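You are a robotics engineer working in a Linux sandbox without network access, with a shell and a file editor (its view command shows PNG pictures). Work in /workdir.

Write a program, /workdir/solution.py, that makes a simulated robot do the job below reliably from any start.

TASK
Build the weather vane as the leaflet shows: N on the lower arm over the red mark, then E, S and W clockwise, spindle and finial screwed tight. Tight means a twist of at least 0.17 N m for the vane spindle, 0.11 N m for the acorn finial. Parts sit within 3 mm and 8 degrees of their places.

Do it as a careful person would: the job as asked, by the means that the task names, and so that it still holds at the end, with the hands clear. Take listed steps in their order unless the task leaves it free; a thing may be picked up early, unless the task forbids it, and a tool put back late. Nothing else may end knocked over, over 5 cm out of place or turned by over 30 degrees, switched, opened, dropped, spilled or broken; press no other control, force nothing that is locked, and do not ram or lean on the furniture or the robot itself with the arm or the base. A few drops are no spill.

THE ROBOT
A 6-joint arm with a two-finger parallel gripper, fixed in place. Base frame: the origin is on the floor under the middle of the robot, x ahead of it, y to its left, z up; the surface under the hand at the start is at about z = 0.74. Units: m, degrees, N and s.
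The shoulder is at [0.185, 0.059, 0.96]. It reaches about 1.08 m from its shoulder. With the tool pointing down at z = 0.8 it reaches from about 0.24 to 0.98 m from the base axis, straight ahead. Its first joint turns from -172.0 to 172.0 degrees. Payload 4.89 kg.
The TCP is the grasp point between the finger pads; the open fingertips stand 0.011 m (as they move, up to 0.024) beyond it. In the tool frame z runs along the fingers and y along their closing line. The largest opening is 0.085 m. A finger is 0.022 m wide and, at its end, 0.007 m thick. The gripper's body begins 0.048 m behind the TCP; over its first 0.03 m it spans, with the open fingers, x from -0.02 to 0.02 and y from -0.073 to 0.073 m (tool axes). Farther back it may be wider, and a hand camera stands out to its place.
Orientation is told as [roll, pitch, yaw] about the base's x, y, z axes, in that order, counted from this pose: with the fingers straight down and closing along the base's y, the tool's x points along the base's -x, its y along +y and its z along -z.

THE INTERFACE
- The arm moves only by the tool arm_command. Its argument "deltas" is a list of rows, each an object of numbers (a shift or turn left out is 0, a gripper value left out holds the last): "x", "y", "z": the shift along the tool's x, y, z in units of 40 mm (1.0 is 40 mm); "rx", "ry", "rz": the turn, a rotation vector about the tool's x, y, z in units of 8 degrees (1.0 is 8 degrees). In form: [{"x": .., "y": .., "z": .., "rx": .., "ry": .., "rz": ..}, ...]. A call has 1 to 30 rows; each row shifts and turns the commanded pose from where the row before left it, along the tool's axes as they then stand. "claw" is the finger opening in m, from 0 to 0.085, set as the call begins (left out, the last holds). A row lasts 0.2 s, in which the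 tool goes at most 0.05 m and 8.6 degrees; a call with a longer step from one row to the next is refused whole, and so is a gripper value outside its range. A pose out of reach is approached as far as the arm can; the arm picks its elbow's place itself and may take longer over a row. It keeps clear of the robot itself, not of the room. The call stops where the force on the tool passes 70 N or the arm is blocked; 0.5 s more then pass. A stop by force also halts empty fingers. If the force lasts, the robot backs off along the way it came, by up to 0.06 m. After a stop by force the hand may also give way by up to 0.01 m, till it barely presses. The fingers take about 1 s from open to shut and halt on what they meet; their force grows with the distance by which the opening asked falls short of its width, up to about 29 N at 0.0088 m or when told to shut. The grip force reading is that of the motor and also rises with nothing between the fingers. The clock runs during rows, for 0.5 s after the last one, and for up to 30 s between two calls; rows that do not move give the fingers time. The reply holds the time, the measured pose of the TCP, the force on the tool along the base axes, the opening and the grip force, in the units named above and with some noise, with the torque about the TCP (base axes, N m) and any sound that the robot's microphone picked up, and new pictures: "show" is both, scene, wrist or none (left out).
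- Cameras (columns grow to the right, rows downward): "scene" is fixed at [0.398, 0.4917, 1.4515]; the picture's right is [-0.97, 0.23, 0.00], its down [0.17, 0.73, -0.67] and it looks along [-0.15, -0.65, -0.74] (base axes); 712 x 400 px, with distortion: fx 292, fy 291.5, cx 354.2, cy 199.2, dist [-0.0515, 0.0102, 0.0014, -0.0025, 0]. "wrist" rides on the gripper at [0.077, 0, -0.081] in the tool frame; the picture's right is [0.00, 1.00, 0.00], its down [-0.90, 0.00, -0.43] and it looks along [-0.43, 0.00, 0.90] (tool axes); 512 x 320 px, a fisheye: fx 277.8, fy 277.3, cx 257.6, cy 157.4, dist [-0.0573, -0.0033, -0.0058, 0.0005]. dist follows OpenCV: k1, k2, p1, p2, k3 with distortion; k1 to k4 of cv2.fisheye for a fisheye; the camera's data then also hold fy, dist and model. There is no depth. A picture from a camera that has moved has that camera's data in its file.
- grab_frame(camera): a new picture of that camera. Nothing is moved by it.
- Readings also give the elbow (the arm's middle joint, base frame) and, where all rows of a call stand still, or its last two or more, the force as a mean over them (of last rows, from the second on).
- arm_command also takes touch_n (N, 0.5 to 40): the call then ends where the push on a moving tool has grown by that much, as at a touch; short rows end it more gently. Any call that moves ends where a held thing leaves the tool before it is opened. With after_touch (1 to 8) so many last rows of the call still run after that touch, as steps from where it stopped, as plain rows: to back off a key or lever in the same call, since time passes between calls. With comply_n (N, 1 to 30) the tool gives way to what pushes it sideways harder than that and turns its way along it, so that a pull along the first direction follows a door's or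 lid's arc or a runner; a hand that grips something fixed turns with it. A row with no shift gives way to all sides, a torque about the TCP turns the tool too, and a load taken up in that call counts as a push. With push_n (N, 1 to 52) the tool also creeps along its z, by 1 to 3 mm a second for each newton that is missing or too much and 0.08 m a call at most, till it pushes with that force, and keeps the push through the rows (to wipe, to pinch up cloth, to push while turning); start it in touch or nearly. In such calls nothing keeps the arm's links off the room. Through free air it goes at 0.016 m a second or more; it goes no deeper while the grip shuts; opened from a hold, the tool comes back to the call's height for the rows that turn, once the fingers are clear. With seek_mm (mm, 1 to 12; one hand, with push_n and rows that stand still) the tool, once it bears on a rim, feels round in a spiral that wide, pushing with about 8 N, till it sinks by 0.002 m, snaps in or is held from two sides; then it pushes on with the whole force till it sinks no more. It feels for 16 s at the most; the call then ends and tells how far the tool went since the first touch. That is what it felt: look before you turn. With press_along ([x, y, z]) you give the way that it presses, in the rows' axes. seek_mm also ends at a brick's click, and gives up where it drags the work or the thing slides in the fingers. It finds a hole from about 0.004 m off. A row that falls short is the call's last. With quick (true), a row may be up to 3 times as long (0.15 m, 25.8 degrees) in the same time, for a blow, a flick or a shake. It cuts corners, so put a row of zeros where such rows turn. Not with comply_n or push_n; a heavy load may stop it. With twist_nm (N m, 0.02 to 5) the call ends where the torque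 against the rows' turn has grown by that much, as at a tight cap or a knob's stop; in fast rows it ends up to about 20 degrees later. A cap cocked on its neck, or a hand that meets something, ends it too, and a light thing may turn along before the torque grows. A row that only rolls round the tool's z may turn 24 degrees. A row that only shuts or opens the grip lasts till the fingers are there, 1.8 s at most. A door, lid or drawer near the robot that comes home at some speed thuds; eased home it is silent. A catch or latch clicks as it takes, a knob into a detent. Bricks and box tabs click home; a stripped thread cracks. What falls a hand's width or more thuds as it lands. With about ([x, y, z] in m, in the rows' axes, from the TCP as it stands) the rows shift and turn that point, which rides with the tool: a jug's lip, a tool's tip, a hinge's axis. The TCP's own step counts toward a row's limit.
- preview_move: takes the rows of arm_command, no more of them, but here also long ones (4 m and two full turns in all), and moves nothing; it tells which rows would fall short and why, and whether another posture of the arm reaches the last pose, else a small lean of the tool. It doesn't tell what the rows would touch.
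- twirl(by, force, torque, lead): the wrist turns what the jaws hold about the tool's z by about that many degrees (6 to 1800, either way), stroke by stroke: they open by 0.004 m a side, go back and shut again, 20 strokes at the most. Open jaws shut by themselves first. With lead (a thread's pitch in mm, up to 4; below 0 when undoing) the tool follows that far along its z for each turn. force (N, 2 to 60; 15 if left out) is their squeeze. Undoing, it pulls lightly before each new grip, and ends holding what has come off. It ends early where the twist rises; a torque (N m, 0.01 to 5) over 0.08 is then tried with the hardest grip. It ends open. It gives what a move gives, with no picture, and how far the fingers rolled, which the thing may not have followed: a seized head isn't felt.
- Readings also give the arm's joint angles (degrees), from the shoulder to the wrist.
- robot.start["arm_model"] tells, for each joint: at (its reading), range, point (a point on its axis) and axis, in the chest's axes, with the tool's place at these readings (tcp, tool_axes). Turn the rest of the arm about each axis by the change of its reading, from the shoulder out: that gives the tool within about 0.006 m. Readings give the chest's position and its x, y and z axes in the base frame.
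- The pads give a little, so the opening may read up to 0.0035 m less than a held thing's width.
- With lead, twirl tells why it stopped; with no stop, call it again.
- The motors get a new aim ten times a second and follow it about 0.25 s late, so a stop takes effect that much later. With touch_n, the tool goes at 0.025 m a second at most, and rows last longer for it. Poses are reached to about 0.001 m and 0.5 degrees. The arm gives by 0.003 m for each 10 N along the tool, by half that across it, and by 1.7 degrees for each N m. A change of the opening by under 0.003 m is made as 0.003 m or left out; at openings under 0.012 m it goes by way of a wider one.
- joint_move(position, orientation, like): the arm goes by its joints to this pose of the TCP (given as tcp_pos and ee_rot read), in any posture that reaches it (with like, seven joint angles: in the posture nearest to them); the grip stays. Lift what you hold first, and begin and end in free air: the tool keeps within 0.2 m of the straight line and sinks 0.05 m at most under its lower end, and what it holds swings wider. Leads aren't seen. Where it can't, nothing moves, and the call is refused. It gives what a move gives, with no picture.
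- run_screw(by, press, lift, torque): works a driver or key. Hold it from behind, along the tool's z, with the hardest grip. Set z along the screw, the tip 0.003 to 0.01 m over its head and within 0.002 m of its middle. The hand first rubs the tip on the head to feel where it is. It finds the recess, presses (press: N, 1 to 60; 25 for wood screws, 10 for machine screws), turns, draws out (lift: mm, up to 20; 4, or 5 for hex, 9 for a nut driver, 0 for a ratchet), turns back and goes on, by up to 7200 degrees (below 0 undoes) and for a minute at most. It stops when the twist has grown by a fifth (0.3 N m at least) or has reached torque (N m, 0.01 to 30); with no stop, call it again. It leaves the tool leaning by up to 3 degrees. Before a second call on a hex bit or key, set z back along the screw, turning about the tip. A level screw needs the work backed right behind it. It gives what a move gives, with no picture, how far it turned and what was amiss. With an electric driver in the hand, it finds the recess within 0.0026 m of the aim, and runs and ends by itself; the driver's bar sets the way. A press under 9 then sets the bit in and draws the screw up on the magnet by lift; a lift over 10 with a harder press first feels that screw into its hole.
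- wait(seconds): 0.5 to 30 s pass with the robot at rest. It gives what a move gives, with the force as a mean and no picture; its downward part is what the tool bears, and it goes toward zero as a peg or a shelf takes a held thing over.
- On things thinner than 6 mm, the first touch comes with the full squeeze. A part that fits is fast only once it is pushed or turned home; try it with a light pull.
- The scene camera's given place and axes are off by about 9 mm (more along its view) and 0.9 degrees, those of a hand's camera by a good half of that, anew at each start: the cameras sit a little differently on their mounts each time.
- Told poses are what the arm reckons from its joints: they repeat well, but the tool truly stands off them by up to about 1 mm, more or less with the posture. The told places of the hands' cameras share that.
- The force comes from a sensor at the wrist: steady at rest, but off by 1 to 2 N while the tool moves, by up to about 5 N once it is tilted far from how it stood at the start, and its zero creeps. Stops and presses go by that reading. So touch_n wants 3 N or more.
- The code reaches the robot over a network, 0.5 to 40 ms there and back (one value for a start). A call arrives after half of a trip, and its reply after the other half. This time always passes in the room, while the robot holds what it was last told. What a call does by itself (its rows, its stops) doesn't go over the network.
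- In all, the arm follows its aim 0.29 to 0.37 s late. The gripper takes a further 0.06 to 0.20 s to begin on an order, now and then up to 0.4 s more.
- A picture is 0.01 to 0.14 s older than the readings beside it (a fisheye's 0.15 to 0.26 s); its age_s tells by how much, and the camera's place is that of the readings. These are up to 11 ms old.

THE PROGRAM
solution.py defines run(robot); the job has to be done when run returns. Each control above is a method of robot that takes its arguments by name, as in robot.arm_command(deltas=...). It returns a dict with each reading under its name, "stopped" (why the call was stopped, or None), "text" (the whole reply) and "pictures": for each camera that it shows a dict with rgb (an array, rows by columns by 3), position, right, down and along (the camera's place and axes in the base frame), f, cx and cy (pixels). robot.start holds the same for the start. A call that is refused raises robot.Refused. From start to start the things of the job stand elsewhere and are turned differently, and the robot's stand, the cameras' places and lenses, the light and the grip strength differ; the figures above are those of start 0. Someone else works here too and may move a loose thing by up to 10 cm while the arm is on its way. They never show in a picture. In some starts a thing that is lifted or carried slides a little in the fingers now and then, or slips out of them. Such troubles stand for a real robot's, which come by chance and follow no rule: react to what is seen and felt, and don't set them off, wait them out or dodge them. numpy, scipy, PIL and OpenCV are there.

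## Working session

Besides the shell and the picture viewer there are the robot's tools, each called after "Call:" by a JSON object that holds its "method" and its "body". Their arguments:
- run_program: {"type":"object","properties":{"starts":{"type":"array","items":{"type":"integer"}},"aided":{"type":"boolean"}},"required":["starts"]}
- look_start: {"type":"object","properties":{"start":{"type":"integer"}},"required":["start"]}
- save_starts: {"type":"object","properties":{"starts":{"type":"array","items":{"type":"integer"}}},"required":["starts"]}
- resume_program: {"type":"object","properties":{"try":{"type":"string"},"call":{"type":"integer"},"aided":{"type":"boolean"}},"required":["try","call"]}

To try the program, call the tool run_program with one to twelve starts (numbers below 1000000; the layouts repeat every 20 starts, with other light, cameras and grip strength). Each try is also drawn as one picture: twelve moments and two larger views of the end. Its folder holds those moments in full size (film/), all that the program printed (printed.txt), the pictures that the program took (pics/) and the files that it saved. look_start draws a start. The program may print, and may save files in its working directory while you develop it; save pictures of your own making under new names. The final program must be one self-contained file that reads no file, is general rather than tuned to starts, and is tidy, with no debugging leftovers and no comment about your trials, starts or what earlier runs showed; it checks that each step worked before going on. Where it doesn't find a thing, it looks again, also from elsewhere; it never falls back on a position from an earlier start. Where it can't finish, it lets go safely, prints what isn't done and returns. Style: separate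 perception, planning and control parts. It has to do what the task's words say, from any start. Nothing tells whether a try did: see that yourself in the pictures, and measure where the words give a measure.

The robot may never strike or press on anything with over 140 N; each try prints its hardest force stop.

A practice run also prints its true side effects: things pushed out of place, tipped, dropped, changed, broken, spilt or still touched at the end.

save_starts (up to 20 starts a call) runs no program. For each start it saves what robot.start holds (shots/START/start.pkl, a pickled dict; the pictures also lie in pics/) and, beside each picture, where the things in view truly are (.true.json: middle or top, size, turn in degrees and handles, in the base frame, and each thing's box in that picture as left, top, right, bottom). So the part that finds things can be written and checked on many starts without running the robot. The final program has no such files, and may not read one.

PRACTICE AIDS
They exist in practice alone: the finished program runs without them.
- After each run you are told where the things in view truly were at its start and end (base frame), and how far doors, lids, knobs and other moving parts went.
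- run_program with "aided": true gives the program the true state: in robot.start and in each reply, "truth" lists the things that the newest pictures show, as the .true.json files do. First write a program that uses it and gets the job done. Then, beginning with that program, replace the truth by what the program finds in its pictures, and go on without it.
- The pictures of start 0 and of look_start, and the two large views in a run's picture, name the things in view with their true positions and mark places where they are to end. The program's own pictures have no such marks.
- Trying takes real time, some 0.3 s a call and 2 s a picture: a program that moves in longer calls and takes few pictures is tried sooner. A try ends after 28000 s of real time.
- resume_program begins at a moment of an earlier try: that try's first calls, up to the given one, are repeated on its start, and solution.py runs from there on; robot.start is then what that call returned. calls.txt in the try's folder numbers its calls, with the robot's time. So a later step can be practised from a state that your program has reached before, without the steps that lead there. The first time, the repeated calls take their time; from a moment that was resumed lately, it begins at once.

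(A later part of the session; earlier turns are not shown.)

```bash
cd /workdir && cat src/d_see*
```

```text
def ramp(values, low, high):
    return np.clip((values - low) / (high - low), 0.0, 1.0)


def sample(image, pixels):
    """Bilinear values of an image at an array of (column, row) pairs; zero outside it."""
    flat = np.asarray(pixels, np.float32).reshape(-1, 2)
    padded = np.zeros((len(flat) // 1024 + 1, 1024, 2), np.float32)
    padded.reshape(-1, 2)[:len(flat)] = flat
    values = cv2.remap(image, padded, None, cv2.INTER_LINEAR)
    return values.reshape(-1, *image.shape[2:])[:len(flat)].reshape(np.shape(pixels)[:-1] + image.shape[2:])


def disc(radius):
    return cv2.getStructuringElement(cv2.MORPH_ELLIPSE, (2 * radius + 1, 2 * radius + 1))


def contours(camera, pieces, pose, step=3.0):
    """For each convex piece the points of its outline, about step pixels apart: in the room and in the picture."""
    view = unit(pose(np.vstack(pieces).mean(0)) - camera.pose.p)
    frame = turn(swing(UP, view))
    loops = []
    for piece in pieces:
        corners = pose(piece)
        local = (corners - camera.pose.p) @ frame
        flat = local[:, :2] / np.maximum(local[:, 2:], 1e-3)
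        order = cv2.convexHull(np.float32(flat * 1000), returnPoints=False)[:, 0]
        order = np.append(order, order[0])
        length = np.append(0, np.cumsum(np.linalg.norm(np.diff(camera.project(corners[order]), axis=0), axis=1)))
        marks = np.union1d(length, np.arange(0, length[-1], step))
        points = np.stack([np.interp(marks, length, corners[order, i]) for i in range(3)], axis=1)
        loops.append((points, camera.project(points)))
    return loops


def paint(shape, loops):
    mask = np.zeros(shape, np.uint8)
    for _, pixels in loops:
        cv2.fillPoly(mask, [np.int32(np.round(pixels * 16))], 1, shift=4)
    return mask


class Picture:
    """A picture of the hand camera, with its colours told against the table's wood."""

    def __init__(self, data, tool, opening, load=None):
        self.camera = Camera(data)
        self.rgb = np.array(data["rgb"], np.uint8)
        self.shape = self.rgb.shape[:2]
        self.tool, self.opening, self.load = tool, opening, load

    def mount(self, error, margin):
        """Takes on the camera's calibration and marks the pixels that the hand leaves free."""
        self.camera.correct(error)
        rows, columns = np.indices(self.shape)
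        in_lens = np.hypot(columns - self.camera.middle[0], rows - self.camera.middle[1]) < 0.92 * self.camera.focal[0]
        boxes = [np.array(list(product(*box.T))) for box in finger_boxes(self.opening)]
        hidden = paint(self.shape, [contours(self.camera, [box], self.tool, 12)[0] for box in boxes])
        hidden = cv2.dilate(hidden, disc(margin)) | self.covered_by([self.load] if self.load else [], 8)
        self.free = np.uint8(in_lens & (hidden == 0))
        self.free[[0, 1, -2, -1]] = self.free[:, [0, 1, -2, -1]] = 0

    def covered_by(self, things, margin=1):
        loops = [loop for t in things if self.faces(t) for loop in contours(self.camera, t.kind.pieces, t.pose, 12)]
        return cv2.dilate(paint(self.shape, loops), disc(margin))

    def faces(self, thing):
        ray = thing.middle - self.camera.pose.p
        spread = np.degrees(np.arctan2(thing.kind.radius, np.linalg.norm(ray)))
        return angle_between(ray, self.camera.pose.R[:, 2]) < 55 + spread

    def develop(self, wood):
        """Makes two maps for each material: how much a pixel is of it (tones), and one that drops at its rim."""
        smooth = cv2.GaussianBlur(np.float32(self.rgb), (0, 0), 0.7)
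        for _ in range(2):
            r, g, b = np.moveaxis(smooth / wood, 2, 0)
            level = (r + g) / 2 + 6
            yellow, red = ((r + g) / 2 - b) / level, (r - g) / level
            like_wood = (abs(yellow) < 0.13) & (abs(red) < 0.08) & (level > 30) & (self.free > 0)
            fine = smooth[like_wood & (smooth[..., 0] < 245)]
            if len(fine) > 5000:
                wood = np.float32(np.median(fine / fine[:, 1:2], axis=0))
        light = local_mean(r, like_wood)
        for _ in range(2):
            light = local_mean(r, like_wood & (r > 0.8 * light) & (r < 1.15 * light))
        shade = r / light
        copper = ramp(red - 0.3 * np.maximum(yellow, 0), 0.08, 0.2)
        brass = ramp(yellow, 0.12, 0.28) * (1 - copper)
        grey = ramp(-yellow, 0.12, 0.28)
        iron = np.maximum(ramp(-shade, -0.8, -0.55), grey * ramp(-shade, -1.0, -0.85)) * (1 - brass) * (1 - copper)
        pale = ramp(np.maximum(r, b) / light, 1.09, 1.19) * (1 - brass) * (1 - copper)
        under_brass = cv2.morphologyEx(np.maximum(pale, brass), cv2.MORPH_CLOSE, disc(7)) * cv2.dilate(brass, disc(10))
        pale = np.maximum(pale, under_brass)
        tones = {"iron": iron, "brass": brass, "copper": copper, "pale": pale, "wood": like_wood,
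                 "white": grey * ramp(shade, 0.6, 0.85)}
        r, g, b = np.moveaxis(cv2.GaussianBlur(np.float32(self.rgb), (0, 0), 0.6) / wood / light[..., None], 2, 0)
        edges = {"iron": 0.35 * b - r, "brass": (r + g) / 2 - b, "copper": r - g, "white": b - r, "pale": g,
                 "dark": -0.3 * np.log((r + g + b) / 3 + 0.06)}
        self.tones = {name: np.uint8(values * 255.0) for name, values in tones.items()}
        self.edges = {name: np.int16(np.clip(values, -30, 30) * 1000) for name, values in edges.items()}
        return wood

    def tone(self, name):
        return self.tones[name] * np.float32(1 / 255)

    def edge(self, name, pixels):
        return sample(self.edges[name], pixels) * np.float32(0.001)


def local_mean(values, chosen):
    """Smooth mean of the chosen pixels, carried on over the gaps between them."""
    small = cv2.resize(np.dstack([values * chosen, chosen]).astype(np.float32), None, fx=0.25, fy=0.25,
                       interpolation=cv2.INTER_AREA)
    both = cv2.GaussianBlur(small, (0, 0), 3) + 0.02 * cv2.GaussianBlur(small, (0, 0), 12) + (1e-4, 1e-6)
    return cv2.resize(np.float32(both[..., 0] / both[..., 1]), values.shape[::-1], interpolation=cv2.INTER_LINEAR)


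def wood_colour(pictures):
    """The table's colour, with green as one: the warm share of what the pictures show, short of brass and copper."""
    colours = np.vstack([cv2.blur(np.float32(p.rgb), (5, 5))[::4, ::4][p.free[::4, ::4] > 0] for p in pictures])
    colours = colours[(colours[:, 1] > 25) & (colours[:, 0] < 245)]
    warmth = colours[:, 0] / (colours[:, 2] + 1)
    colours = colours[(warmth > np.percentile(warmth, 78)) & (warmth < np.percentile(warmth, 94))]
    return np.float32(np.median(colours / colours[:, 1:2], axis=0))


def outline(picture, thing):
    """Points along a thing's outline: in the room, in the picture, the outward normals there, and their spacing."""
    loops = contours(picture.camera, thing.kind.pieces, thing.pose)
    points = np.vstack([(p[1:] + p[:-1]) / 2 for p, _ in loops])
    steps = np.vstack([np.diff(uv, axis=0) for _, uv in loops])
    pixels, normal = picture.camera.project(points), unit(steps[:, ::-1] * (1, -1))
    outer = sample(np.float32(paint(picture.shape, loops)), pixels + 2.2 * normal) < 0.3
    return points[outer], pixels[outer], normal[outer], steps[outer]


def darker_within(thing, shifts, pictures, masks):
    """For each shift of a thing, the share of its outline where the pictures are darker within than without."""
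    total, length = np.zeros(len(shifts)), 1e-6
    for picture, mask in zip(pictures, masks):
        points, _, normal, steps = outline(picture, thing)
        pixels, weight = picture.camera.project(points + shifts[:, None]), np.linalg.norm(steps, axis=1)
        within, without = pixels - 1.3 * normal, pixels + 1.3 * normal
        drop = picture.edge("dark", within) - picture.edge("dark", without)
        total += (ramp(drop, 0.015, 0.06) * sample(mask, within) * sample(mask, without)) @ weight
        length += weight.sum()
    return total / length


def edge_offsets(picture, thing, reach, free):
    """Where the picture's edges lie against a thing's outline.

    Gives for each outline point: its place, the outward pixels per metre that it moves, the edge's outward offset in
    pixels, the edge's strength (0 to 1) and the length of outline that the point stands for."""
    camera = picture.camera
    points, pixels, normal, steps = outline(picture, thing)
    seen = (sample(free, pixels + 2 * normal) > 0.99) & (sample(free, pixels - 2 * normal) > 0.99)
    points, steps, normal, pixels = points[seen], steps[seen], normal[seen], pixels[seen]
    offsets = np.arange(-reach - 1.5, reach + 1.6, 0.5)
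    across = pixels[:, None] + offsets[:, None] * normal[:, None]
    sideways = unit(steps)[:, None] * 0.8
    profile = sum(picture.edge(thing.kind.tone, across + k * sideways) for k in (-1, 0, 1)) / 3
    drop = (profile[:, :-4] - profile[:, 4:]) * (sample(free, across[:, 2:-2]) > 0.5)
    best = 1 + np.argmax((drop * np.exp(-0.5 * (offsets[2:-2] / reach) ** 2))[:, 1:-1], axis=1)
    before, peak, after = (drop[np.arange(len(best)), best + k] for k in (-1, 0, 1))
    fraction = np.clip(0.5 * (before - after) / np.minimum(before - 2 * peak + after, -1e-6), -1, 1)
    offset = offsets[2:-2][best] + 0.5 * fraction
    slope = np.stack([((camera.project(points + axis * 1e-4) - pixels) * normal).sum(1) for axis in np.eye(3)], 1) * 1e4
    return points, slope, offset, ramp(peak, 0.03, 0.12), np.linalg.norm(steps, axis=1) / 3


def robust_step(jacobian, offset, weight, scale, prior_offset, prior_sigma):
    """Least-squares step that fits the offsets, heeds the priors and pays little attention to strays."""
    step = np.zeros(jacobian.shape[1])
    for spread in (3 * scale, 1.5 * scale, scale, scale):
        w = weight / (1 + ((offset - jacobian @ step) / spread) ** 2) ** 2
        step = np.linalg.solve(jacobian.T * w @ jacobian + np.diag(prior_sigma ** -2.0),
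                               jacobian.T * w @ offset + prior_offset / prior_sigma ** 2)
    return step


def fit(thing, pictures, slack, reaches=(6, 3, 2), masks=None):
    """Moves a thing so that its outline meets the edges in the pictures.

    slack holds how far it may be expected to shift along x, y, z and turn about them. Gives the moved thing and the
    share of its visible outline that lies on an edge."""
    masks = masks or [p.free for p in pictures]
    slack = np.array(slack, float) + 1e-7
    moved, total, support = Thing(thing.kind, thing.pose), np.zeros(6), 0.0
    for reach in reaches:
        found = [edge_offsets(p, moved, reach, m) for p, m in zip(pictures, masks) if p.faces(moved)]
        if sum(len(f[0]) for f in found) < 6:
            return moved, 0.0
        points, slope, offset, strength, length = (np.concatenate(part) for part in zip(*found))
        weight = strength * length
        jacobian = np.hstack([slope, np.radians(np.cross(points - moved.middle, slope)), np.ones((len(offset), 1))])
        step = robust_step(jacobian, offset, weight, 0.4 + reach / 4, np.append(-total, 0), np.append(slack, 0.1))
        moved = Thing(thing.kind, moved.pose.turned(step[3:6], moved.middle).shifted(step[:3]))
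        total += step[:6]
        support = float(np.mean((abs(offset - jacobian @ step) < 1) & (weight > 0)))
    return moved, support


def calibrate(foot, pictures):
    """Finds how the camera sits on its mount, together with the foot's pose, from pictures of the foot."""
    error = np.zeros(6)
    sigma = np.array([0.006] * 3 + [0.8] * 3 + [0.02, 0.02, 0.0007, 5.0, 0.3, 0.3])
    for reach in (22, 16, 10, 6, 4, 3, 2, 2):
        rows = []
        for picture in pictures:
            picture.mount(error, 10)
            eye = picture.camera.pose
            for column, kind in enumerate((FOOT, MARK)):
                points, slope, offset, strength, length = edge_offsets(picture, Thing(kind, foot), reach, picture.free)
                local = slope @ eye.R
                rows.append(np.column_stack([-local, -np.radians(np.cross((points - eye.p) @ eye.R, local)), slope,
                                             np.radians(np.cross(points - foot.p, slope)[:, 2]),
                                             np.tile(np.eye(2)[column], (len(offset), 1)), offset, strength * length]))
        rows = np.vstack(rows)
        prior = np.concatenate([-error, [0, 0, TABLE_Z - foot.p[2], 0, 0, 0]])
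        step = robust_step(rows[:, :12], rows[:, 12], rows[:, 13], 0.3 + reach / 5, prior, sigma)
        error += step[:6]
        foot = foot.turned(UP * step[9]).shifted(step[6:9])
    misfit = abs(rows[:, 12] - rows[:, :12] @ step)[rows[:, 13] > 0.3]
    return error, foot, float(np.median(misfit))
```

```bash
cd /workdir && cat src/e_find*
```

```text
class Map:
    """A patch of the table seen from above: the pictures' tones, laid on level planes and averaged."""

    def __init__(self, pictures, masks, corners, cell):
        self.pictures, self.masks, self.cell = pictures, masks, cell
        self.low = np.min(corners, axis=0)[:2]
        self.shape = tuple(np.int32(np.ptp(corners, axis=0)[:2] / cell / 4 + 1) * 4)
        self.layers = {}

    def places(self, cells):
        return self.low + np.asarray(cells) * self.cell

    def layer(self, tone, height):
        """The tone's mean at a height over the table; one half where nothing was seen."""
        if (tone, height) not in self.layers:
            coarse = self.places(np.moveaxis(np.indices(np.array(self.shape) // 4), 0, 2) * 4 + 1.5)
            points = np.dstack([coarse, np.full(coarse.shape[:2], TABLE_Z + height)])
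            total, weights = np.full(self.shape, 0.005, np.float32), np.full(self.shape, 0.01, np.float32)
            for picture, mask in zip(self.pictures, self.masks):
                nearness = (0.4 / np.linalg.norm(points - picture.camera.pose.p, axis=2)) ** 4
                pixels = cv2.resize(np.float32(picture.camera.project(points)), self.shape[::-1])
                weight = cv2.remap(mask, pixels, None, cv2.INTER_LINEAR) * cv2.resize(nearness, self.shape[::-1])
                total += weight * cv2.remap(picture.tone(tone), pixels, None, cv2.INTER_LINEAR)
                weights += weight
            self.layers[tone, height] = total / weights
        return self.layers[tone, height]

    def from_front(self, places, yaw):
        """Whether a board at these places would turn its face to the robot and to the cameras."""
        eye = np.mean([picture.camera.pose.p[:2] for picture in self.pictures], axis=0)
        return np.minimum(unit(places) @ heading(yaw + 90)[:2], unit(places - eye) @ heading(yaw + 90)[:2]) > 0.3

    def matches(self, kind, rest, table, count):
        """The resting poses on the table whose probes meet the tones best."""
        anchor, offsets, heights, weights = probes(kind, rest, self.cell)
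        levels, level_of = np.unique(heights, return_inverse=True)
        border = int(np.linalg.norm(offsets, axis=1).max()) + 2
        layers = np.stack([self.layer(kind.tone, height) for height in levels])
        stride = 2 if kind.radius > 0.03 else 1
        seeds = np.argwhere(cv2.dilate(np.uint8(layers.max(0) > 0.55), disc(3))[::stride, ::stride]) * stride
        seeds = seeds[inside(table, self.places(seeds), 0.0)]
        if not len(seeds):
            return []
        layers = np.pad(layers, ((0, 0), (border, border), (border, border)), constant_values=0.5)
        step = np.clip(np.degrees(2 * self.cell / kind.radius), 2.5, 15)
        yaws = [0.0] if kind.round and rest % 180 == 0 else np.arange(0, 360, step)
        starts, scores = np.ravel_multi_index((0 * seeds[:, 0], *(seeds + border).T), layers.shape), []
        for yaw in yaws:
            cells = np.int32(np.round(offsets @ turn(UP * yaw)[:2, :2].T))
            steps = (level_of * layers.shape[1] + cells[:, 0]) * layers.shape[2] + cells[:, 1]
            scores.append(layers.ravel()[starts[:, None] + steps] @ weights)
            if kind is LEAFLET:
                scores[-1] *= self.from_front(self.places(seeds), yaw)
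        best, score, found = np.argmax(scores, axis=0), np.max(scores, axis=0), []
        while len(found) < count and score.max() > 0.12:
            i = np.argmax(score)
            place = self.places(seeds[i]) - turn(UP * yaws[best[i]])[:2, :2] @ anchor
            found.append((score[i], kind.resting(rest, place, yaws[best[i]])))
            score[np.linalg.norm(seeds - seeds[i], axis=1) * self.cell < 0.025] = 0
        return found


@lru_cache(maxsize=None)
def probes(kind, rest, cell):
    """Test points in and around a resting part: their anchor, offsets from it in cells, heights and weights."""
    pose, half = kind.resting(rest).raised(-TABLE_Z), int(kind.radius / cell) + 6
    clouds, sections = [pose(skin(piece, kind.spacing)) for piece in kind.pieces], []
    for height in np.array([4, 12, 22, 35, 50, 70, 95, 150, 210]) * MM:
        section = np.zeros((2 * half, 2 * half), np.uint8)
        for cloud in clouds:
            slab = cloud[abs(cloud[:, 2] - height) < max(kind.spacing, 3.5 * MM), 1::-1]
            if len(slab):
                cv2.fillPoly(section, [cv2.convexHull(np.int32((slab / cell + half) * 16))], 1, shift=4)
        around = cv2.dilate(section, disc(4)) - cv2.dilate(section, disc(2))
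        sections.append([np.insert(np.argwhere(mask) - float(half), 2, height, axis=1) for mask in (section, around)])
    solid, around = (np.vstack(part) for part in zip(*sections))
    solid, around = (part[np.linspace(0, len(part) - 1, 90, dtype=int)] for part in (solid, around))
    anchor = solid[np.argmin(np.hypot(solid[:, 0], solid[:, 1])), :2]
    both = np.vstack([solid, around])
    return anchor * cell, both[:, :2] - anchor, both[:, 2], np.repeat(np.float32([1, -1]) / 90, 90)


def inside(polygon, points, margin):
    """Which points lie at least a margin inside a convex polygon."""
    sides = ConvexHull(polygon).equations
    return (np.asarray(points)[..., :2] @ sides[:, :2].T + sides[:, 2]).max(axis=-1) < -margin


def find_table(pictures, start):
    """The outline of the wooden top that lies nearest to the hand's start."""
    top = Map(pictures, [p.free for p in pictures], [start[:2] - 1.1, start[:2] + 1.1], 4 * MM)
    wood = cv2.morphologyEx(np.uint8(top.layer("wood", 0.0) > 0.65), cv2.MORPH_CLOSE, disc(4))
    wood = cv2.morphologyEx(wood, cv2.MORPH_OPEN, disc(6))
    _, labels, stats, _ = cv2.connectedComponentsWithStats(wood)
    cells = np.argwhere((labels > 0) & (stats[labels, cv2.CC_STAT_AREA] * top.cell ** 2 > 0.08))
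    if not len(cells):
        return None
    nearest = cells[np.argmin(np.linalg.norm(top.places(cells) - start[:2], axis=1))]
    return top.places(cv2.convexHull(np.int32(np.argwhere(labels == labels[tuple(nearest)])))[:, 0])


@dataclass
class Verdict:
    """The share of a thing that is in view, how much more of its tone lies within its outline than around it, the
    share of its outline that lies on edges, and how much of the pictures it accounts for."""
    in_view: float
    contrast: float
    support: float
    merit: float

    def bears_out(self, kind):
        return self.contrast > 0.28 and self.merit > 0 and (self.support > 0.45 or not kind.grips)


class Sighting:
    """What a set of pictures shows, as its things are accounted for one by one."""

    def __init__(self, pictures, table, known):
        self.pictures, self.table, self.known = pictures, table, []
        self.tops = [np.zeros(p.shape, np.uint8) for p in pictures]
        self.claims = [{"iron": 1 - paint(p.shape, [(None, p.camera.project(rim(table)))])} for p in pictures]
        for thing in known:
            self.account_for(thing)

    def account_for(self, thing):
        self.known.append(thing)
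        for picture, top, claims in zip(self.pictures, self.tops, self.claims):
            if not picture.faces(thing):
                continue
            for loop in contours(picture.camera, thing.kind.pieces, thing.pose, 12):
                covered = cv2.dilate(paint(picture.shape, [loop]), disc(8 if thing.kind is LEAFLET else 2))
                np.maximum(top, covered * np.uint8(np.clip((loop[0][:, 2].max() - TABLE_Z) / MM, 0, 255)), out=top)
                claims[thing.kind.tone] = claims.get(thing.kind.tone, 0) | covered

    def mask(self, index, tone, height):
        """The pixels of a picture in which something new of that tone and at that height would show."""
        lower = self.tops[index] < int(np.clip((height - TABLE_Z) / MM, 1, 255))
        return self.pictures[index].free * lower * (self.claims[index].get(tone, 0) == 0)

    def best_views(self, thing, count=6):
        """The indices of the pictures that show most of a thing."""
        points, ranked = thing.cloud[::len(thing.kind.cloud) // 40 + 1], []
        for i, p in enumerate(self.pictures):
            share = sample(p.free, p.camera.project(points)).mean() if p.faces(thing) else 0.0
            if share > 0.3:
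                ranked.append((share / np.linalg.norm(thing.middle - p.camera.pose.p), i))
        return [i for _, i in sorted(ranked, reverse=True)[:count]]

    def judge(self, thing):
        """Weighs a thing against the pictures."""
        kind, sums, size = thing.kind, np.zeros(8), 0.0
        matt = Thing(replace(kind, pieces=kind.pieces[:len(kind.pieces) - kind.polished]), thing.pose)
        for i in self.best_views(thing):
            picture = self.pictures[i]
            mask, own = self.mask(i, kind.tone, thing.middle[2]), picture.tone(kind.tone)
            loops = contours(picture.camera, kind.pieces, thing.pose, 6)
            whole, solid = paint(picture.shape, loops), paint(picture.shape, loops[:len(matt.kind.pieces)]) > 0
            around = cv2.dilate(whole, disc(5)) > cv2.dilate(whole, disc(2))
            bare = np.maximum(picture.tone("wood"), self.claims[i].get("pale", 0))[solid] * (kind.tone != "pale")
            votes = mask[whole > 0] @ own[whole > 0] - mask[solid] @ ((1 - own[solid]) * (0.3 + 0.7 * bare))
            size += votes * (np.linalg.norm(thing.middle - picture.camera.pose.p) / picture.camera.focal[0]) ** 2
            _, _, offset, strength, length = edge_offsets(picture, matt, 3, mask)
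            sums += (mask[solid] @ own[solid], max(mask[solid].sum(), 0.4 * picture.free[solid].sum()),
                     mask[around] @ own[around], mask[around].sum(),
                     length @ (np.minimum(2 * strength, 1) * ramp(-abs(offset), -1.6, -0.8)), length.sum(),
                     mask[solid].sum(), solid.sum())
        within, around, support, in_view = sums[0::2] / np.maximum(sums[1::2], 1.0)
        return Verdict(in_view, within - around, support, size * (0.1 + support))

    def settled(self, thing):
        """The thing in its nearest rest: on the table, in the rack, or on the plate or fixture under its middle."""
        kind, floor = thing.kind, TABLE_Z
        if kind in LETTERS and thing.rest == 0:
            floor += RACK_SLOTS[0].p[2]
        elif kind.radius < 0.06:
            bases = [base.pose(base.kind.pieces[0]) for base in self.known if base.kind in (FOOT, *FIXTURES)]
            floor = max((base[:, 2].max() for base in bases if inside(base[:, :2], thing.middle, 0.0)), default=floor)
        return Thing(kind, kind.resting(thing.rest, thing.middle, thing.pose.yaw).raised(floor - TABLE_Z))

    def fitted(self, thing, slack, reaches):
        views = self.best_views(thing)
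        masks = [self.mask(i, thing.kind.tone, thing.middle[2]) for i in views]
        return fit(thing, [self.pictures[i] for i in views], slack, reaches, masks)[0]

    def has_prop(self, thing):
        return any(np.linalg.norm(other.cloud - thing.middle, axis=1).min() < thing.kind.radius
                   for other in self.known if other.kind is not LEAFLET)

    def refine(self, thing, reaches=(5, 3, 2)):
        """Fits a loose thing to the edges. It is taken to be at rest, unless they show it propped up on something."""
        kind = thing.kind
        if kind.grips:
            propped = kind.radius > 0.1 or self.has_prop(thing)
            thing = self.fitted(thing, (0.01, 0.01, 0.008, 6.0 * propped, 6.0 * propped, 10.0), reaches)
            level, reaches = self.settled(thing), reaches[-1:]
            steep = thing.pose.gap(level.pose)[1] > 15
            possible = thing.bottom > TABLE_Z - 4 * MM if steep else thing.middle[2] > level.middle[2]
            if propped and possible and np.median(abs(thing.cloud - level.cloud)[:, 2]) > 3 * MM:
                return thing
        return self.fitted(self.settled(thing), (0.01, 0.01, 0, 0, 0, 10.0), reaches)

    def tumbled(self, kind, corners):
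        """Guesses at a part that lies anyhow, where the pictures agree on tone that nothing else accounts for."""
        votes = [cv2.GaussianBlur(self.mask(i, kind.tone, TABLE_Z + 0.25) * (p.tone(kind.tone) - 0.5), (0, 0), 1)
                 for i, p in enumerate(self.pictures)]
        (x0, y0), (x1, y1) = np.min(corners, axis=0), np.max(corners, axis=0)
        grid = np.mgrid[x0:x1:0.006, y0:y1:0.006, TABLE_Z + 0.003:TABLE_Z + 0.2:0.006].reshape(3, -1).T
        grid = grid[inside(self.table, grid, 0.0)]
        grid = grid[sum(sample(vote, p.camera.project(grid)) for vote, p in zip(votes, self.pictures)) > 0.75]
        if len(grid) < 4:
            return []
        middle = grid[np.argmax(cKDTree(grid).query_ball_point(grid, 0.7 * kind.radius, return_length=True))]
        views = [(self.pictures[i].camera, votes[i]) for i in self.best_views(Thing(RING, Pose(middle)))]
        guesses = [self.fitted(Thing(kind, pose), (0.01,) * 3 + (20.0,) * 3, (5, 4, 3, 3, 2, 2))
                   for pose in distinct(climb(kind, middle, views)[:120])[:12]]
        return [guess for guess in map(self.refine, guesses) if self.judge(guess).support > 0.7]

    def search(self, kinds, corners, hints=()):
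        """Finds things of these kinds within a patch of the table, those first that account for most."""
        wanted, found, cell = list(kinds), [], 6 * MM if LEAFLET in kinds else 2 * MM
        while wanted:
            guesses, maps = [], {}
            for kind in dict.fromkeys(wanted):
                if kind.tone not in maps:
                    masks = [self.mask(i, kind.tone, TABLE_Z + 0.03) for i in range(len(self.pictures))]
                    maps[kind.tone] = Map(self.pictures, masks, corners, cell)
                matches = [m for rest in kind.rests for m in maps[kind.tone].matches(kind, rest, self.table, 7)]
                best = max((score for score, _ in matches), default=0.0)
                poses = [self.settled(Thing(kind, pose)).pose for score, pose in matches if score > 0.55 * best]
                poses += [hint.pose for hint in hints if hint.kind is kind or {kind, hint.kind} <= set(LETTERS)]
                if kind in LETTERS:
                    poses += [pose.turned(UP * 180, pose(kind.middle)) for pose in poses if pose.lean < 45]
                guesses += [self.refine(Thing(kind, pose)) for pose in distinct(poses)]
            taken = self.choose(guesses, wanted)
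            if not taken:
                break
            found += taken
        for kind in [kind for kind in dict.fromkeys(wanted) if kind.grips]:
            found += self.choose(self.tumbled(kind, corners), wanted)
        return found

    def choose(self, guesses, wanted):
        """Takes the best guesses in turn, and strikes their kinds off the wanted list."""
        ranked, taken = [(np.inf, guess) for guess in guesses], []
        while ranked:
            _, guess = ranked.pop()
            if guess.kind not in wanted:
                continue
            verdict = self.judge(guess)
            if not verdict.bears_out(guess.kind):
                continue
            if ranked and verdict.merit < ranked[-1][0]:
                ranked = sorted(ranked + [(verdict.merit, guess)], key=lambda entry: entry[0])
                continue
            if guess.kind.grips and verdict.support < 0.7 and self.has_prop(guess):
                rivals = self.tumbled(guess.kind, patch(guess.middle, guess.kind.radius))
                guess = max([guess] + rivals, key=lambda rival: self.judge(rival).merit)
            taken.append(self.refine(guess, (3, 2)))
            wanted.remove(guess.kind)
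            self.account_for(taken[-1])
        return taken


def climb(kind, middle, views, count=400):
    """Scatters poses about a point and lets each climb until it covers the most votes; gives them, best first."""
    rng = np.random.default_rng(0)
    points = rng.choice(kind.cloud, 80) - kind.middle
    places, turns = np.tile(middle, (count, 1)), Rotation.random(count, rng).as_matrix()
    scores = np.full(count, -np.inf)
    for spread in np.geomspace(0.3, 0.03, 70):
        new_places = places + rng.normal(0, 0.5 * spread * kind.radius, places.shape)
        new_turns = Rotation.from_rotvec(rng.normal(0, spread, places.shape)).as_matrix() @ turns
        cloud, new_scores = points @ new_turns.transpose(0, 2, 1) + new_places[:, None], 0.0
        for camera, votes in views:
            pixels = camera.project(cloud)
            offsets = pixels - pixels.mean(1, keepdims=True)
            area = np.sqrt(np.linalg.det(offsets.transpose(0, 2, 1) @ offsets))
            new_scores += area * (sample(votes, pixels) + 0.25 - (cloud[..., 2] < TABLE_Z - MM)).mean(1)
        better = new_scores > scores
        places[better], turns[better], scores[better] = new_places[better], new_turns[better], new_scores[better]
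    return [Pose(places[i] - turns[i] @ kind.middle, turns[i]) for i in np.argsort(-scores)]


def distinct(poses):
    return [pose for i, pose in enumerate(poses)
            if not any(distance < 3 * MM and angle < 8 for distance, angle in map(pose.gap, poses[:i]))]


def patch(point, half):
    return [point[:2] - half, point[:2] + half]


def rim(polygon):
    """Points along the table's outline."""
    loop = np.vstack([np.linspace(a, b, 8) for a, b in zip(polygon, np.roll(polygon, -1, axis=0))])
    return np.insert(loop, 2, TABLE_Z, axis=1)
```

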